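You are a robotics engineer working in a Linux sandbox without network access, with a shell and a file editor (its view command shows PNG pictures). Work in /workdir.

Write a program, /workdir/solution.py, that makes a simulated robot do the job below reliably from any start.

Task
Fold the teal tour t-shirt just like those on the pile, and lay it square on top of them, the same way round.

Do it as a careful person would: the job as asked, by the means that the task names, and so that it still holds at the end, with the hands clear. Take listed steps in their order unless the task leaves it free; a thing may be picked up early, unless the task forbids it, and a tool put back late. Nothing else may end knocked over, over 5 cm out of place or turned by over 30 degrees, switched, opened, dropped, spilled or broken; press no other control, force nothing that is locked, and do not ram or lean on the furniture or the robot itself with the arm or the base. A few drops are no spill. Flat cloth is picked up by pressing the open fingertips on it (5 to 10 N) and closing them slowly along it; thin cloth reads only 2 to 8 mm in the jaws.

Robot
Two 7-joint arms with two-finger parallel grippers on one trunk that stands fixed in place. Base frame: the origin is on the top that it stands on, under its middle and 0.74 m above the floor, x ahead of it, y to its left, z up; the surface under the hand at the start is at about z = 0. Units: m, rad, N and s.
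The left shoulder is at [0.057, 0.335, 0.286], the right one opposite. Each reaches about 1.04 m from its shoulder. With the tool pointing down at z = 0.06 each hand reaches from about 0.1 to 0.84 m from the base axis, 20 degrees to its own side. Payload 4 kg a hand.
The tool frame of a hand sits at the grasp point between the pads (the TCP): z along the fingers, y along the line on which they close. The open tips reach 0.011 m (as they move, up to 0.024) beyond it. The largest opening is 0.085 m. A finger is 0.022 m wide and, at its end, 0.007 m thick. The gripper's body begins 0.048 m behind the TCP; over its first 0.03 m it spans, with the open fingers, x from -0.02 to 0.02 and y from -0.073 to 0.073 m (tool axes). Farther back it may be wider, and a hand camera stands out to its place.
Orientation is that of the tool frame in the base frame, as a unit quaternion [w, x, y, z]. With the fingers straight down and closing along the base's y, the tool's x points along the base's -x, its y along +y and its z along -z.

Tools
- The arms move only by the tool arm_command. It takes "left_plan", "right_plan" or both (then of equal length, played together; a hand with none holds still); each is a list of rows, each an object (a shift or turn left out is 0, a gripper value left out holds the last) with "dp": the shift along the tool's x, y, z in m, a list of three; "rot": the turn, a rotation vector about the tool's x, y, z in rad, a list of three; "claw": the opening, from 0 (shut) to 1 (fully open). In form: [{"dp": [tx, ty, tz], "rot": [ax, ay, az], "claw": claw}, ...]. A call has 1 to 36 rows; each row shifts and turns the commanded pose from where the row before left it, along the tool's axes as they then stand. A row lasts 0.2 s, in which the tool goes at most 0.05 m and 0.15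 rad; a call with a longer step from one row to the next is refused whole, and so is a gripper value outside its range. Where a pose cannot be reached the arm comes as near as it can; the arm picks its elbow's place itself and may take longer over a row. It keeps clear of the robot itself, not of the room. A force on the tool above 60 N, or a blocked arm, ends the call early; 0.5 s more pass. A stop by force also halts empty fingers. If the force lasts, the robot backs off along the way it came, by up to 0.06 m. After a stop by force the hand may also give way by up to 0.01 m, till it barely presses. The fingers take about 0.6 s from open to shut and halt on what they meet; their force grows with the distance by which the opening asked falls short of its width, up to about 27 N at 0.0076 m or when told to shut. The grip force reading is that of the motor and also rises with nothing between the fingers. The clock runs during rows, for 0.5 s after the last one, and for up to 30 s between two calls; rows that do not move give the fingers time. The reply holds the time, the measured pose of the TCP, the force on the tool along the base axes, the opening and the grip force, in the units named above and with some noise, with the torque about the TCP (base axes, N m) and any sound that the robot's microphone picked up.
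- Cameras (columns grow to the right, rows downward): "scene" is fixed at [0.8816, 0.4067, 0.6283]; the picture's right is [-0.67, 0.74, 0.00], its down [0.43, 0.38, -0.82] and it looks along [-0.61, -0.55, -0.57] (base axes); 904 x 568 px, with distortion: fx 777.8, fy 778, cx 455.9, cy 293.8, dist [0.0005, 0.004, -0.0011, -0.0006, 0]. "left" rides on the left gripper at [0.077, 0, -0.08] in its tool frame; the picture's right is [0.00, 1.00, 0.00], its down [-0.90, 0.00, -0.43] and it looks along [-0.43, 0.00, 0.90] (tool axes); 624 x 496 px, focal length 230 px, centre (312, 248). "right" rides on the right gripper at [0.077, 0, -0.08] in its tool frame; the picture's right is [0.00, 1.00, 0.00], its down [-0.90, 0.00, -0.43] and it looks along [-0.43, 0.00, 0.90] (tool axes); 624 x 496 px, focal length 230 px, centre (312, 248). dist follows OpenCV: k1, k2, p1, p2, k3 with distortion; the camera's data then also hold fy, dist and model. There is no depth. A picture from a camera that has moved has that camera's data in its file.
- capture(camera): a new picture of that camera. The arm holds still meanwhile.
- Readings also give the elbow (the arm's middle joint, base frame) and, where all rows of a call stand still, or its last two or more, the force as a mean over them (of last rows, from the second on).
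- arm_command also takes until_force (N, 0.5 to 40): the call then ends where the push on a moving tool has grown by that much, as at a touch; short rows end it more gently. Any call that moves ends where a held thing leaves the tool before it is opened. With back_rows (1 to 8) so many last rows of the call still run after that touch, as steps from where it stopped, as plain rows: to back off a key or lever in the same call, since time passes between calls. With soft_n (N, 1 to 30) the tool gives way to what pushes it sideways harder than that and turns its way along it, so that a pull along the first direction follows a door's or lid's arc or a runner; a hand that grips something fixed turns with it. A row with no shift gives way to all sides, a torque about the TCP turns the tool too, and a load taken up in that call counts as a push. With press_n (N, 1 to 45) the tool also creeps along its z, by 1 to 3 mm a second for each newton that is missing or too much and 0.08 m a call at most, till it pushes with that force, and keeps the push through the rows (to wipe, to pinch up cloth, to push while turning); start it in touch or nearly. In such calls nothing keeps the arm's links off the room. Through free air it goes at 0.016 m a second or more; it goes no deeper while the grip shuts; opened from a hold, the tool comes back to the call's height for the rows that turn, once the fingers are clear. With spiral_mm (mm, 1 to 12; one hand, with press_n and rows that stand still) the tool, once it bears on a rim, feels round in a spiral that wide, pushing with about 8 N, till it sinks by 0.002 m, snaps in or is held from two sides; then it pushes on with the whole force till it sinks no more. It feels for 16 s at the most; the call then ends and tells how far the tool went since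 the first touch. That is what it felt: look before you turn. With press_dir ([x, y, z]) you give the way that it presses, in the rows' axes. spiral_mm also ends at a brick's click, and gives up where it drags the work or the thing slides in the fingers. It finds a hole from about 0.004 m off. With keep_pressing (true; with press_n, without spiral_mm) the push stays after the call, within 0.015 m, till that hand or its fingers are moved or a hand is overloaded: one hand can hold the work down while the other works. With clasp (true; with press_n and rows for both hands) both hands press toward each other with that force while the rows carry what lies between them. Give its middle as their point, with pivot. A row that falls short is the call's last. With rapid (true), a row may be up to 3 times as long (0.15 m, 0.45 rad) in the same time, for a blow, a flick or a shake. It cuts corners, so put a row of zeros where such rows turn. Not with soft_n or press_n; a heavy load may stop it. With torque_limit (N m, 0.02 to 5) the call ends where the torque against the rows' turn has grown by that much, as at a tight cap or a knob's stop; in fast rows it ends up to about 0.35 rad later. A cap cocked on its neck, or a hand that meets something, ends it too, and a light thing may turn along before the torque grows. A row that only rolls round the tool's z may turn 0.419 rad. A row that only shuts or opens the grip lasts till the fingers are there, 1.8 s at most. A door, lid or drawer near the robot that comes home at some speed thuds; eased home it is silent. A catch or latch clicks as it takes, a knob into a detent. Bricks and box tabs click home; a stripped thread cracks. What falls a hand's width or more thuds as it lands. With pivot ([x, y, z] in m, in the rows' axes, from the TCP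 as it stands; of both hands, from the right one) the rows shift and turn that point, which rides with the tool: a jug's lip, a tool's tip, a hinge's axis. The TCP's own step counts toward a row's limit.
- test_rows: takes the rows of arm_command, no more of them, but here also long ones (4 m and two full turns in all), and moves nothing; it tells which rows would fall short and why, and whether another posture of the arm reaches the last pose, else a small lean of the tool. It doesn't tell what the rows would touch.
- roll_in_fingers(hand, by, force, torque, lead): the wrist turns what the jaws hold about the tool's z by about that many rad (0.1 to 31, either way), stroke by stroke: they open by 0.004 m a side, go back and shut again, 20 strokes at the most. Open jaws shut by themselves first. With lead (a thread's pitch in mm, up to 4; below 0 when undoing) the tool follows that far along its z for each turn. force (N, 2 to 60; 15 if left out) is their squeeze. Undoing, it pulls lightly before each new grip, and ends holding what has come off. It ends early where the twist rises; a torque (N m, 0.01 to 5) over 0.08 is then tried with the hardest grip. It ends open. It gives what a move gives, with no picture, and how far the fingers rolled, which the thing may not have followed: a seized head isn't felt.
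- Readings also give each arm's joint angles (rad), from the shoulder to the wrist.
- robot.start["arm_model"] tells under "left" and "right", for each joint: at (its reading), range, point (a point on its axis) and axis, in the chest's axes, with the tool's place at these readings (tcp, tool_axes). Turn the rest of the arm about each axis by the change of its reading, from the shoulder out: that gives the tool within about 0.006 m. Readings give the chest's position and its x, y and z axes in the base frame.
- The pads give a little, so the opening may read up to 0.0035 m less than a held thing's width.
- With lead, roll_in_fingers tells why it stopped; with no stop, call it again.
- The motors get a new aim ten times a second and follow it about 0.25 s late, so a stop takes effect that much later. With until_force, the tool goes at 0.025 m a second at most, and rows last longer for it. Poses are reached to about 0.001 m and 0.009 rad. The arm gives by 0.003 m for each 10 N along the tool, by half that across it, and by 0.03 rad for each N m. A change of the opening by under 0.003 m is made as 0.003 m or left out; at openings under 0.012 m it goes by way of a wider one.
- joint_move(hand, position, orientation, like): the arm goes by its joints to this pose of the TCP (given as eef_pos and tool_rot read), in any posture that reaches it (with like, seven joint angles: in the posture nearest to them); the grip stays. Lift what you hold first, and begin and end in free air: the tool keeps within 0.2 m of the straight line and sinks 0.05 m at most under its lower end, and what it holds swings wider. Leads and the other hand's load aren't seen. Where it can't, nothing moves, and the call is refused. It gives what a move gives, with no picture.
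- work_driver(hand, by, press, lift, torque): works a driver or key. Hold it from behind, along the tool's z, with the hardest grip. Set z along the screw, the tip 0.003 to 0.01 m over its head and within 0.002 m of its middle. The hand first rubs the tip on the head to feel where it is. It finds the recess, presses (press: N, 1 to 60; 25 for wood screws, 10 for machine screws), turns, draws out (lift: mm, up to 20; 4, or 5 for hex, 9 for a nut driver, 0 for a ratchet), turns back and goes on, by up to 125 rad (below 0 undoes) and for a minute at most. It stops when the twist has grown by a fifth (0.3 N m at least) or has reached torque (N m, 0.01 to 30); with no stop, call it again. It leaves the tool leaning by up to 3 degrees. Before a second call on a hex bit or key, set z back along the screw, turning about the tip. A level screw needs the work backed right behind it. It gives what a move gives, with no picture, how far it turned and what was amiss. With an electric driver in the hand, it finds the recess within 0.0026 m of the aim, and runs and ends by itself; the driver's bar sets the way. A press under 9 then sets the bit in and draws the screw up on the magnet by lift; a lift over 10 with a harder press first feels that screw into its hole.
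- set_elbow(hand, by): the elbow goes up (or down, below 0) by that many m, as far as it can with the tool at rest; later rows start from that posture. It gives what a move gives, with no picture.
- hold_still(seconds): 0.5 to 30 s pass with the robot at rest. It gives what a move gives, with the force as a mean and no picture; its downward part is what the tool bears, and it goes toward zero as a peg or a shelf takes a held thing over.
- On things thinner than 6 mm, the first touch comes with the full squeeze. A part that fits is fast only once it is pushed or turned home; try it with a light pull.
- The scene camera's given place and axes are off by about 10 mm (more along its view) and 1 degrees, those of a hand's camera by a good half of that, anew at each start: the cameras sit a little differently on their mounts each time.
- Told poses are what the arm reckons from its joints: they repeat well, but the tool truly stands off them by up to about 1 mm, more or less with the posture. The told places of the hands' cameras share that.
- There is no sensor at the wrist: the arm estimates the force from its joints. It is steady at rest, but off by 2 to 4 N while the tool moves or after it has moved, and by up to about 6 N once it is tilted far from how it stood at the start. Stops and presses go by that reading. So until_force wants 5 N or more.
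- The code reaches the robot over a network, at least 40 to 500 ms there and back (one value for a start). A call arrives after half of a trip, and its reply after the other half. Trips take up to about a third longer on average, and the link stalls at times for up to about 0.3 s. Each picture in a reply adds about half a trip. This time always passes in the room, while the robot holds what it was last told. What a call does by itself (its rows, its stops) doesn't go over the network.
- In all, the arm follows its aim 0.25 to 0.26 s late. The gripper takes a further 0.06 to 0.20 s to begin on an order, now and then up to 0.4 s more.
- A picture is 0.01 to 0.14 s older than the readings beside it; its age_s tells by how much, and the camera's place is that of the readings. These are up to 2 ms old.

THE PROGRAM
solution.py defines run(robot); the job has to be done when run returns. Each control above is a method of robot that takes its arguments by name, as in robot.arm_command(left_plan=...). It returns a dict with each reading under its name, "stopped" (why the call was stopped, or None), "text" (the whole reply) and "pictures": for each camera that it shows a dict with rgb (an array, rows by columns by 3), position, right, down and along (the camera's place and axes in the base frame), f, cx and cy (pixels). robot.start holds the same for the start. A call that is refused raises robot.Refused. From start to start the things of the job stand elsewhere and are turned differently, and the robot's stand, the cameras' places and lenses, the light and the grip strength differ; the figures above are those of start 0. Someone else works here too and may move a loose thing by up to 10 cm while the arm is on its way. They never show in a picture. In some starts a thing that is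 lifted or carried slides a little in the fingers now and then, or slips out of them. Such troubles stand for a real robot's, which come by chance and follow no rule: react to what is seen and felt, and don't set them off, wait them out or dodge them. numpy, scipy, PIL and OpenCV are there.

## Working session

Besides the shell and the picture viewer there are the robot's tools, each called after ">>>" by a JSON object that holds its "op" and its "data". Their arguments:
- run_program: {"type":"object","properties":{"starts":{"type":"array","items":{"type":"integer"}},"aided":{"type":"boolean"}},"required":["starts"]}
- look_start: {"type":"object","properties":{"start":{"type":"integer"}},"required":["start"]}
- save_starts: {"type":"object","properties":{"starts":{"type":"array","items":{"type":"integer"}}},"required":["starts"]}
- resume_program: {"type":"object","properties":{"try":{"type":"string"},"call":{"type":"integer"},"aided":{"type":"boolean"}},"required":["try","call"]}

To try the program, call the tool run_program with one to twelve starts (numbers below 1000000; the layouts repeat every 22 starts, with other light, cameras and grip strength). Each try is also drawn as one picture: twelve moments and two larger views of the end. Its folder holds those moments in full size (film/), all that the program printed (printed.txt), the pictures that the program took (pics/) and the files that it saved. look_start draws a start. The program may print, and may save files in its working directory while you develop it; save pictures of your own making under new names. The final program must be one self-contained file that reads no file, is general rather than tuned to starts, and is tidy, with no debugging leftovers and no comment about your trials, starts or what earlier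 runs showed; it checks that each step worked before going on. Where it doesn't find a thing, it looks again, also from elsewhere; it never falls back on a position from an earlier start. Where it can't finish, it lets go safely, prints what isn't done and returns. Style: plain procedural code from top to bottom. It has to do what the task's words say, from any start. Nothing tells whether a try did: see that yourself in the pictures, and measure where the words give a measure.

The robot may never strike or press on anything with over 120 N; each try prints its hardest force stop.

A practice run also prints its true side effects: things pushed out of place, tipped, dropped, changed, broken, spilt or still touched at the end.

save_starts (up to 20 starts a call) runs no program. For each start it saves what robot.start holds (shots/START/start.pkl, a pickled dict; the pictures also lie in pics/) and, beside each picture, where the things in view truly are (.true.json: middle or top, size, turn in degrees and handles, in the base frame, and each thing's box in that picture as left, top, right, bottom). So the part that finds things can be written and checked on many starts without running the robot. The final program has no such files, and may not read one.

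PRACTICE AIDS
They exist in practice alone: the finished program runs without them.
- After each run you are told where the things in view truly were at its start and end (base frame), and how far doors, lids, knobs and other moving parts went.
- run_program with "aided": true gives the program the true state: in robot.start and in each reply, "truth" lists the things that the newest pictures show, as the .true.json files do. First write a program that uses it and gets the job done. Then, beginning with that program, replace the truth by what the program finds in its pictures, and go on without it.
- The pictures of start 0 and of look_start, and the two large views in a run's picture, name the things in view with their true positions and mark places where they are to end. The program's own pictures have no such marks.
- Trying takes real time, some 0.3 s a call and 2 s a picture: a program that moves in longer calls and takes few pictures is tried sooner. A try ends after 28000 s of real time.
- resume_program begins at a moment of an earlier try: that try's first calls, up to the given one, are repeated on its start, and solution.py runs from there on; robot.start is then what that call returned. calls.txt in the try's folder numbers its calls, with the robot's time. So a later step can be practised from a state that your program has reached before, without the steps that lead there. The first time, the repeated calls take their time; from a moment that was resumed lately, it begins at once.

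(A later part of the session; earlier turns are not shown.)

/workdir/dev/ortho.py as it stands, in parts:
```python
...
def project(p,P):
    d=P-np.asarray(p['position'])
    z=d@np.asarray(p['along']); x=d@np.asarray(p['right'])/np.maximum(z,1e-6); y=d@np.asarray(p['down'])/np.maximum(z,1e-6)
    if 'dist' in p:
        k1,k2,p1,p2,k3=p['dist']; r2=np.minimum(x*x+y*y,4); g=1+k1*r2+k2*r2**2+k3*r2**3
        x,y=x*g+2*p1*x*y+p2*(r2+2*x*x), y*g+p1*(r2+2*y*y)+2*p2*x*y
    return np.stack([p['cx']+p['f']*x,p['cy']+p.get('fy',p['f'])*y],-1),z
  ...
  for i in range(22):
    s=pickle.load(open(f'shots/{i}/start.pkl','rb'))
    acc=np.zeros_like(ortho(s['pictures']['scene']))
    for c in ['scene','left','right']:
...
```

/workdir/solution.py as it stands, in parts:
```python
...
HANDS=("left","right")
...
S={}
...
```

```bash
cd /workdir; ls -la runs/004_start3 runs/004_start3/*/; cat runs/004_start3/calls.txt | cut -c1-200; cut -c1-260 runs/004_start3/printed.txt | grep -v "^ *\[{"
```

```text
runs/004_start3:
total 5184
drwxr-xr-x 4 agent agent    4096 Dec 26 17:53 .
drwxr-xr-x 4 agent agent    4096 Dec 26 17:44 ..
-rw-r--r-- 1 agent agent     173 Jan  1  1970 calls.txt
drwxr-xr-x 2 agent agent    4096 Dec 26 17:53 film
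-rw-r--r-- 1 agent agent 1253815 Jan  1  1970 film.png
-rw-r--r-- 1 agent agent 1541044 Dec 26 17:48 p01_scene.pkl
-rw-r--r-- 1 agent agent  929032 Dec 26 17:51 p02_right.pkl
-rw-r--r-- 1 agent agent 1541044 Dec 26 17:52 p03_scene.pkl
drwxr-xr-x 2 agent agent    4096 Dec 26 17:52 pics
-rw-r--r-- 1 agent agent    7254 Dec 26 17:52 printed.txt
-rw-r--r-- 1 agent agent    2681 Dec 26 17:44 solution.py

runs/004_start3/film/:
total 4168
drwxr-xr-x 2 agent agent   4096 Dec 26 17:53 .
drwxr-xr-x 4 agent agent   4096 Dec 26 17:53 ..
-rw-r--r-- 1 agent agent 364055 Jan  1  1970 00_0s.png
-rw-r--r-- 1 agent agent 364055 Jan  1  1970 01_0s.png
-rw-r--r-- 1 agent agent 348270 Jan  1  1970 02_8s.png
-rw-r--r-- 1 agent agent 348270 Jan  1  1970 03_8s.png
-rw-r--r-- 1 agent agent 353907 Jan  1  1970 04_13s.png
-rw-r--r-- 1 agent agent 353907 Jan  1  1970 05_13s.png
-rw-r--r-- 1 agent agent 341803 Jan  1  1970 06_18s.png
-rw-r--r-- 1 agent agent 341803 Jan  1  1970 07_18s.png
-rw-r--r-- 1 agent agent 353887 Jan  1  1970 08_22s.png
-rw-r--r-- 1 agent agent 353887 Jan  1  1970 09_22s.png
-rw-r--r-- 1 agent agent 353944 Jan  1  1970 10_22s.png
-rw-r--r-- 1 agent agent 353944 Jan  1  1970 11_22s.png

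runs/004_start3/pics/:
total 3584
drwxr-xr-x 2 agent agent   4096 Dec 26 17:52 .
drwxr-xr-x 4 agent agent   4096 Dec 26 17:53 ..
-rw-r--r-- 1 agent agent    197 Jan  1  1970 000_left.json
-rw-r--r-- 1 agent agent 464389 Jan  1  1970 000_left.png
-rw-r--r-- 1 agent agent    197 Jan  1  1970 000_right.json
-rw-r--r-- 1 agent agent 474636 Jan  1  1970 000_right.png
-rw-r--r-- 1 agent agent    276 Jan  1  1970 000_scene.json
-rw-r--r-- 1 agent agent 742259 Jan  1  1970 000_scene.png
-rw-r--r-- 1 agent agent    276 Jan  1  1970 006_scene.json
-rw-r--r-- 1 agent agent 724856 Jan  1  1970 006_scene.png
-rw-r--r-- 1 agent agent    197 Jan  1  1970 009_right.json
-rw-r--r-- 1 agent agent 498698 Jan  1  1970 009_right.png
-rw-r--r-- 1 agent agent    276 Jan  1  1970 011_scene.json
-rw-r--r-- 1 agent agent 724857 Jan  1  1970 011_scene.png
1 2.7 s arm_command
2 4.3 s arm_command
3 8.0 s arm_command
4 12.7 s arm_command
5 13.0 s capture
6 18.4 s arm_command
7 18.7 s capture
8 21.8 s hold_still
9 22.1 s capture
go wall 3.3 t 2.7 None pics [] ('l', [0.4698, 0.0996, 0.2499], [0.4, 1.2, 0.3], 0.0853) ('r', [0.4503, -0.2994, 0.4503], [1.4, -0.8, -0.7], 0.0853)
time: 2.7
left_eef_pos: [0.4698, 0.0996, 0.2499]
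left_tool_rot: [0.0, 0.0, 1.0, 0.0]
left_contact_force: [0.4, 1.2, 0.3]
left_wrist_torque: [-0.09, 0.14, 0.04]
left_finger_gap: 0.0853
left_grip_force: 0.0
left_joint angles: [-0.138, 0.721, -1.203, 1.47, 0.674, 1.41, 2.056]
left_elbow: [0.3289, 0.3768, 0.606]
right_eef_pos: [0.4503, -0.2994, 0.4503]
right_tool_rot: [-0.001, -0.001, 1.0, 0.0]
right_contact_force: [1.4, -0.8, -0.7]
right_wrist_torque: [0.05, 0.1, 0.08]
right_finger_gap: 0.0853
right_grip_force: 0.0
right_joint angles: [-0.028, 0.204, -0.138, 1.171, 0.028, 1.768, 3.04]
right_elbow: [0.1451, -0.338, 0.6979]
left joints allow a turn about the tool's z of: [1.396, -5.76]
right joints allow a turn about the tool's z of: [6.283, 0.0]
chest position: [0.0001, -0.0001, 0.2857]
chest axes: [[1.0, 0.0, 0.0], [0.0, 1.0, 0.0], [0.0, 0.0, 1.0]]
dict_keys(['stopped', 'text', 'time', 'left_eef_pos', 'left_tool_rot', 'left_contact_force', 'left_wrist_torque', 'left_finger_gap', 'left_grip_force', 'left_joint angles', 'left_elbow', 'right_eef_pos', 'right_tool_rot', 'right_contact_force', 'right_wrist_to
go wall 22.5 t 4.3 None pics [] ('l', [0.4694, 0.0995, 0.0698], [0.3, 0.7, 2.9], 0.0853) ('r', [0.4495, -0.2987, 0.4503], [1.4, -1.5, 0.2], 0.0853)
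go wall 128.7 t 8.0 None pics [] ('l', [0.4699, 0.0994, 0.0701], [0.9, 0.3, 4.1], 0.0108) ('r', [0.4495, -0.2987, 0.4502], [1.3, -1.4, 0.1], 0.0853)
go wall 242.5 t 12.7 None pics [] ('l', [0.4654, 0.1501, 0.8495], [-0.6, 0.8, -0.8], 0.0105) ('r', [0.4495, -0.2987, 0.4502], [1.3, -1.4, 0.2], 0.0853)
time: 12.7
left_eef_pos: [0.4654, 0.1501, 0.8495]
left_tool_rot: [0.566, 0.001, 0.824, 0.0]
left_contact_force: [-0.6, 0.8, -0.8]
left_wrist_torque: [0.13, 0.45, -0.36]
left_finger_gap: 0.0105
left_grip_force: 37.4
left_joint angles: [-1.45, -0.157, -1.855, 0.531, 0.319, 1.449, 2.805]
left_elbow: [0.038, 0.2602, 0.7001]
right_eef_pos: [0.4495, -0.2987, 0.4502]
right_tool_rot: [0.0, -0.001, 1.0, 0.0]
right_contact_force: [1.3, -1.4, 0.2]
right_wrist_torque: [0.17, 0.05, 0.1]
right_finger_gap: 0.0853
right_grip_force: 0.0
right_joint angles: [-0.026, 0.202, -0.14, 1.173, 0.028, 1.768, 3.039]
right_elbow: [0.144, -0.338, 0.698]
left joints allow a turn about the tool's z of: [0.175, -6.109]
chest position: [0.0001, -0.0001, 0.2857]
chest axes: [[1.0, 0.0, 0.0], [0.0, 1.0, 0.0], [0.0, 0.0, 1.0]]
snap scene wall 251.1 t None None pics ['scene'] ('l', None, None, None) ('r', None, None, None)
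go wall 376.7 t 18.4 None pics [] ('l', [0.4655, 0.1505, 0.8493], [-0.9, 0.6, -0.3], 0.0105) ('r', [0.4493, -0.34, 0.4507], [-0.7, -2.7, -0.3], 0.0853)
snap right wall 389.1 t None None pics ['right'] ('l', None, None, None) ('r', None, None, None)
 wall 455.8 t 21.8 None pics [] ('l', [0.4655, 0.1504, 0.8493], [-0.9, 0.5, -0.3], 0.0105) ('r', [0.4493, -0.34, 0.4506], [-0.7, -2.6, -0.4], 0.0853)
snap scene wall 465.6 t None None pics ['scene'] ('l', None, None, None) ('r', None, None, None)
```

View /workdir/runs/004_start3/film.png

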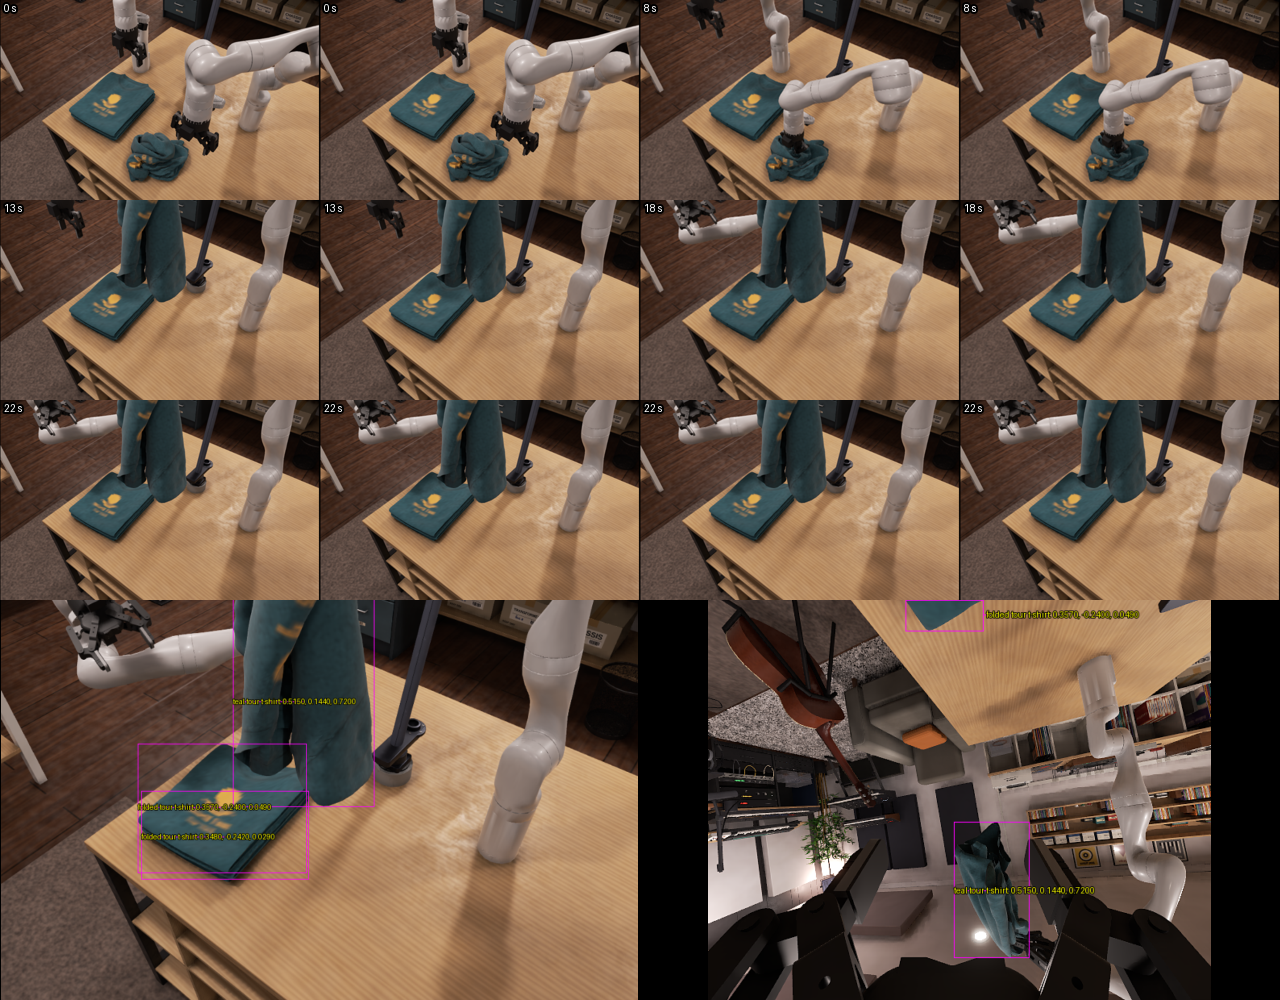

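```bash
cd /workdir; cat > dev/v1.py <<'E'
import sys; sys.path.insert(0,'dev')
from ortho import *
tiles=[]
for i,c in [(2,'scene'),(9,'scene'),(7,'scene'),(11,'scene'),(14,'scene'),(13,'scene'),(12,'right'),(9,'right'),(13,'right'),(11,'right'),(20,'left'),(2,'left')]:
    s=pickle.load(open(f'shots/{i}/start.pkl','rb')); p=s['pictures'][c]
    t=[t for t in json.load(open(f'shots/{i}/pics/000_{c}.true.json'))['things'] if 'teal' in t['name']][0]
    b=t['box']; cx,cy=(b[0]+b[2])/2,(b[1]+b[3])/2; r=max(b[2]-b[0],b[3]-b[1])*0.55; k=200/r
    M=np.array([[k,0,200-k*cx],[0,k,200-k*cy]])
    im=cv2.warpAffine(p['rgb'],M,(400,400),flags=cv2.INTER_CUBIC)
    im=(255*(im/255.)**0.7).astype(np.uint8)
    for n,P in zip(['h0','h1','u0','u1','N'],t['own_corners']+[t['neck']]):
        uv=project(p,np.array(P))[0]; q=(M@[uv[0],uv[1],1]).astype(int)
        cv2.circle(im,tuple(q),3,(255,0,0),-1); cv2.putText(im,n,tuple(q+5),0,0.5,(255,0,0),1)
    tiles.append(im)
Image.fromarray(np.vstack([np.hstack(tiles[r*4:r*4+4]) for r in range(3)])).save('pics/heap.png')
E
python dev/v1.py; lscpu | egrep "Model name|Flags|MHz"; which as ld objdump perl node rustc go tcc
```

```text
bash: lscpu: command not found
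which: no as in (/usr/local/sbin:/usr/local/bin:/usr/sbin:/usr/bin:/sbin:/bin)
which: no ld in (/usr/local/sbin:/usr/local/bin:/usr/sbin:/usr/bin:/sbin:/bin)
which: no objdump in (/usr/local/sbin:/usr/local/bin:/usr/sbin:/usr/bin:/sbin:/bin)
which: no perl in (/usr/local/sbin:/usr/local/bin:/usr/sbin:/usr/bin:/sbin:/bin)
which: no node in (/usr/local/sbin:/usr/local/bin:/usr/sbin:/usr/bin:/sbin:/bin)
which: no rustc in (/usr/local/sbin:/usr/local/bin:/usr/sbin:/usr/bin:/sbin:/bin)
which: no go in (/usr/local/sbin:/usr/local/bin:/usr/sbin:/usr/bin:/sbin:/bin)
which: no tcc in (/usr/local/sbin:/usr/local/bin:/usr/sbin:/usr/bin:/sbin:/bin)
```

View /workdir/pics/heap.png

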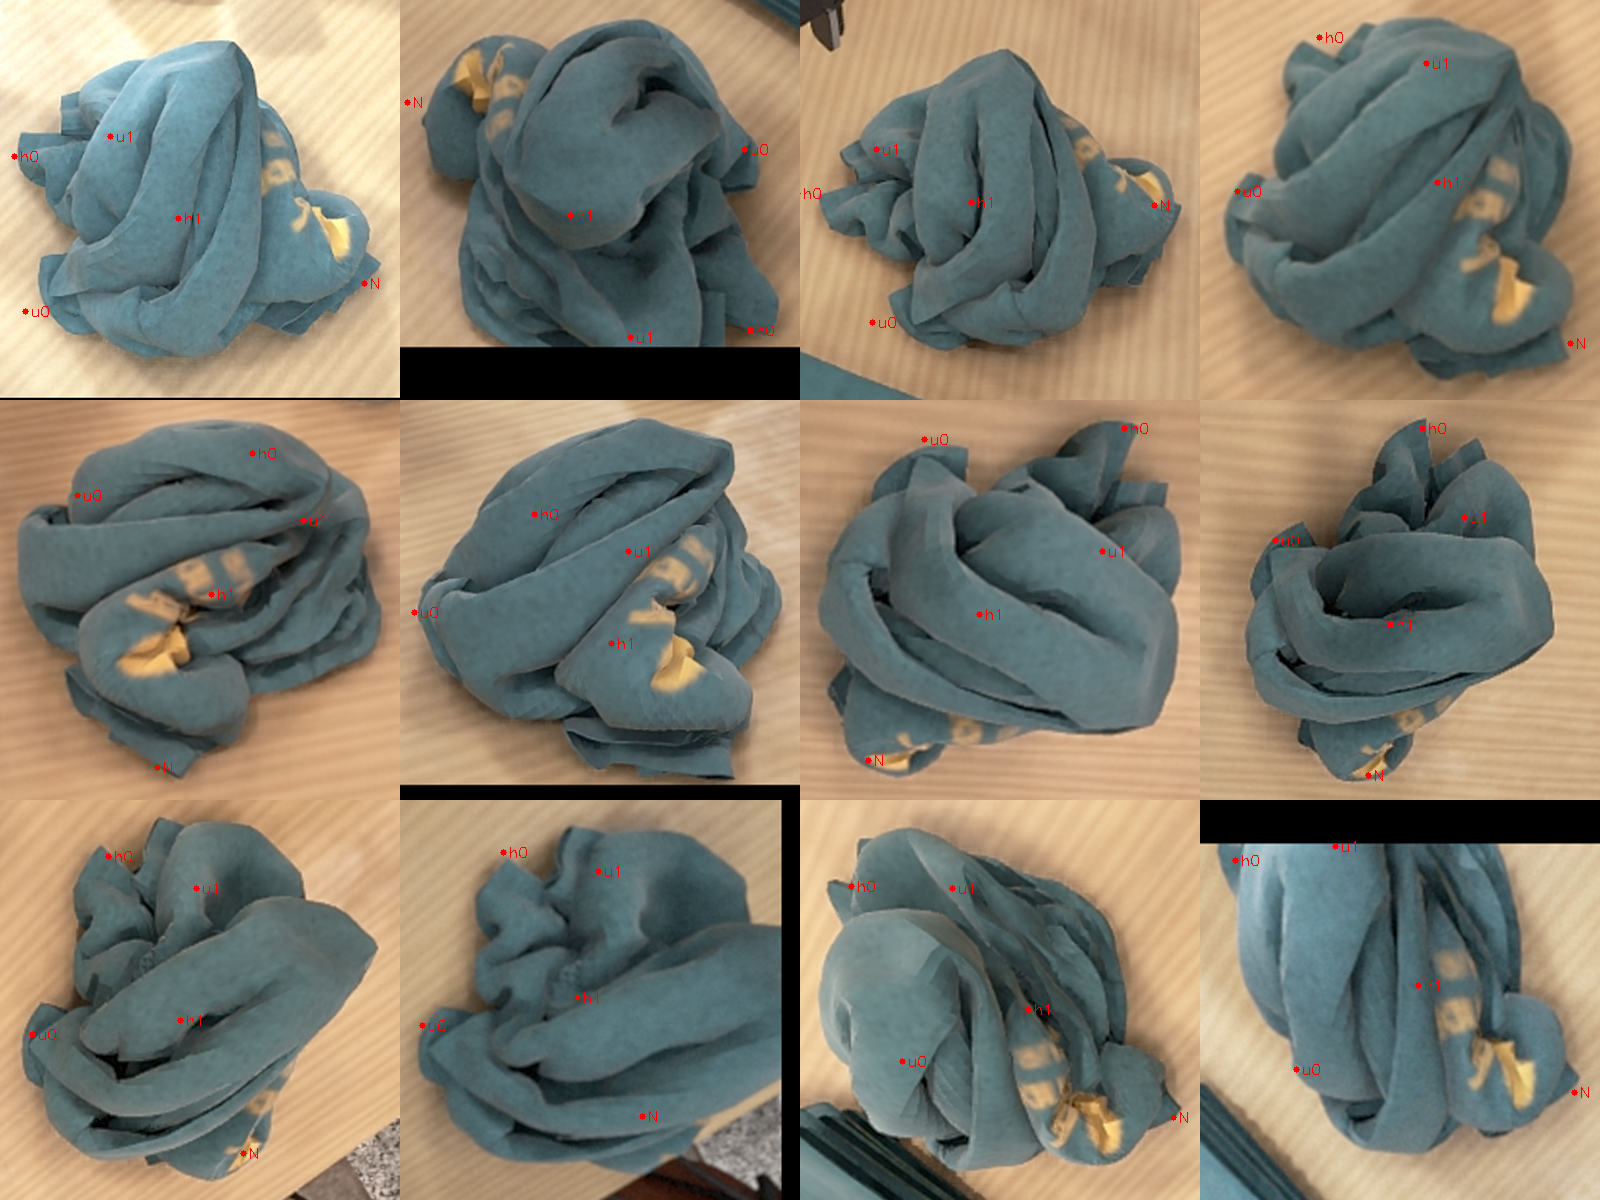

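```bash
cd /workdir; python - <<'E'
s=open('dev/lib1.py').read()
s=s.replace("ori(-SIDE[h]*np.pi/2,0)) for h in HANDS}","ori(-SIDE[h]*np.sign(S['r'][h+'_joint angles'][6])*np.pi/2,0)) for h in HANDS}")
open('dev/lib1.py','w').write(s)
s=open('dev/e2.py').read()
s=s.replace("np.array([0.40,SIDE[h]*0.1,1.0])","np.array([0.48,SIDE[h]*0.16,1.0])").replace("ori(azim(h,P),1.7)","ori(azim(h,P),1.62)").replace("HANG[o]),1.7)","HANG[o]),1.62)")
a=s.index("def view_pose"); b=s.index("def air_take")
s=s[:a]+"""def view_pose(o,k):
    P=[np.array([0.8,SIDE[o]*0.25,0.55]),np.array([0.42,SIDE[o]*0.33,0.62])][k]
    return (P,ori(-SIDE[o]*[0.9,0.7][k],[1.4,1.0][k],-SIDE[o]*np.pi/2))
"""+s[b:]
s=s.replace("R=ori(a,1.1 if t[2]<0.3 else 1.5)","R=ori(a,0.85 if t[2]<0.3 else 1.0)").replace("t-0.14*z","t-0.12*z")
s=s.replace("0.72],ori(0,0.44)","0.66],ori(0,0.44)")
s=s.replace("([0.5,-0.33,0.9],ori(0,1.4)),o:([0.5,0.15,0.9],ori(0,1.4))","([0.5,-0.33,0.85],ori(0,1.1)),o:([0.5,0.15,0.85],ori(0,1.1))")
s=s.replace("0.45,-0.33,0.9]","0.45,-0.33,0.85]").replace("0.45,0.15,0.9]","0.45,0.15,0.85]").replace("ori(0,1.2)","ori(0,1.0)").replace("ori(0,-0.3)","ori(0,-0.45)")
s=s.replace("([0.45,0.36,0.8],ori(-0.6,1.4)),o:([0.45,-0.36,0.8],ori(0.6,1.4))","([0.5,0.38,0.8],ori(-0.4,1.0)),o:([0.5,-0.38,0.8],ori(0.4,1.0))")
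s=s.replace("path({'left':([0.55,0.45,0.6],ori(-1.3,1.7))},{'left':([0.5,0.25,0.6],ori(-2.3,1.9))},rapid=True)","path({'left':([0.6,0.1,0.6],ori(-1.5,1.3,-1.57))},rapid=True)")
open('dev/e2.py','w').write(s)
E
cat dev/lib1.py dev/e2.py > solution.py; python dev/mockrun.py 21 3 19 14 0 1 2 4 5 6 7 8 | grep -A3 '!!!!\|====' | grep -v "ABS\|start\|--\|0.0, 0.0, 0.0"
```

```text
===== 21
   !!!!  {'left': array([0.005, 0.018]), 'right': array([0., 0.])} gap 0.36 low 0.69 post 0.26
spread 10 rows wall 0 t 22.1 None
     l [0.4988, 0.1512, 0.8451] [0, 0, 0] 0.004 [0.86, 0.31, 0.6, 0.03, 0.18, 1.78, -0.25]
     r [0.5, -0.33, 0.85] [0, 0, 0] 0.004 [-0.09, 0.08, -0.12, 0.36, 0.03, 1.61, -0.0]
===== 3
   !!!!  {'left': array([0., 0.]), 'right': array([0.014, 0.061])} gap 0.45 low 0.36 post 0.22
spread 18 rows wall 0 t 23.9 None
     l [0.5, 0.38, 0.8] [0, 0, 0] 0.004 [-0.79, 0.24, -0.38, 0.31, -0.62, 1.8, 0.44]
     r [0.4983, -0.3774, 0.7862] [0, 0, 0] 0.004 [-0.74, 0.6, -2.89, 0.59, -1.36, -1.98, 3.05]
===== 19
   !!!!  {'left': array([0., 0.]), 'right': array([0.015, 0.059])} gap 0.45 low 0.36 post 0.24
spread 18 rows wall 0 t 23.9 None
     l [0.5, 0.38, 0.8] [0, 0, 0] 0.004 [-0.47, 0.22, 0.46, 0.32, -1.13, 1.87, 0.5]
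     r [0.4984, -0.3769, 0.7855] [0, 0, 0] 0.004 [-0.75, 0.6, -2.87, 0.58, -1.39, -1.97, 3.05]
===== 14
===== 0
===== 1
===== 2
===== 4
===== 5
===== 6
===== 7
===== 8
```

```bash
cd /workdir; python - <<'E'
s=open('dev/e2.py').read()
s=s.replace("([0.5,-0.33,0.85],ori(0,1.1)),o:([0.5,0.15,0.85],ori(0,1.1))","([0.55,-0.33,0.85],ori(0,1.35)),o:([0.55,0.15,0.85],ori(0,1.35))")
s=s.replace("0.45,-0.33,0.85]","0.5,-0.33,0.85]").replace("0.45,0.15,0.85]","0.5,0.15,0.85]").replace("ori(0,1.0)","ori(0,1.1)")
s=s.replace("([0.5,0.38,0.8],ori(-0.4,1.0)),o:([0.5,-0.38,0.8],ori(0.4,1.0))","([0.58,0.38,0.8],ori(-0.3,1.25)),o:([0.58,-0.38,0.8],ori(0.3,1.25))")
s=s.replace("[0.42,SIDE[o]*0.33,0.62]","[0.46,SIDE[o]*0.3,0.62]")
open('dev/e2.py','w').write(s)
E
cat dev/lib1.py dev/e2.py > solution.py; python dev/mockrun.py 21 3 19 | grep -A3 '!!!!\|====' | grep -v "ABS\|start\|--\|0.0, 0.0, 0.0";  python dev/mockrun.py 3 | grep "^     r"
```

```text
===== 21
===== 3
===== 19
     r [0.3627, -0.0983, 0.3634] [0.0, 0.0, 0.0] 0.0853 [0.377, 0.182, -0.335, 1.487, 0.059, 1.485, 2.429]
     r [0.4502, -0.25, 0.5003] [0, 0, 0] 0.085 [0.33, -0.08, 0.03, 1.41, 0.13, 1.39, -0.29]
     r [0.3499, -0.4, 0.5] [0, 0, 0] 0.085 [0.22, -0.35, 0.33, 1.59, 0.06, 1.45, 0.13]
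     r [0.3499, -0.4, 0.5] [0, 0, 0] 0.085 [0.22, -0.35, 0.33, 1.59, 0.06, 1.45, 0.13]
     r [0.3499, -0.4, 0.5] [0, 0, 0] 0.085 [0.22, -0.35, 0.33, 1.59, 0.06, 1.45, 0.13]
     r [0.8, -0.25, 0.55] [0, 0, 0] 0.085 [-0.08, 0.68, 0.45, 0.97, -1.68, 1.35, -0.01]
     r [0.46, -0.3, 0.62] [0, 0, 0] 0.085 [0.13, -0.19, 0.55, 1.45, -0.79, 1.38, -0.48]
     r [0.4213, 0.0916, 0.1992] [0, 0, 0] 0.085 [1.22, 0.42, 0.46, 2.22, -2.64, 0.37, 2.58]
     r [0.4824, 0.163, 0.1167] [0, 0, 0] 0.004 [1.14, 0.75, 0.41, 1.97, -2.67, 0.45, 2.52]
     r [0.5799, -0.38, 0.7999] [0, 0, 0] 0.004 [0.01, 0.06, 0.61, 0.87, -0.91, 1.28, 0.69]
     r [0.48, -0.16, 1.0] [0, 0, 0] 0.004 [0.33, -0.0, -0.05, 0.49, -0.01, 1.04, 0.0]
     r [0.48, -0.16, 1.0] [0, 0, 0] 0.004 [0.33, -0.0, -0.05, 0.49, -0.01, 1.04, 0.0]
```

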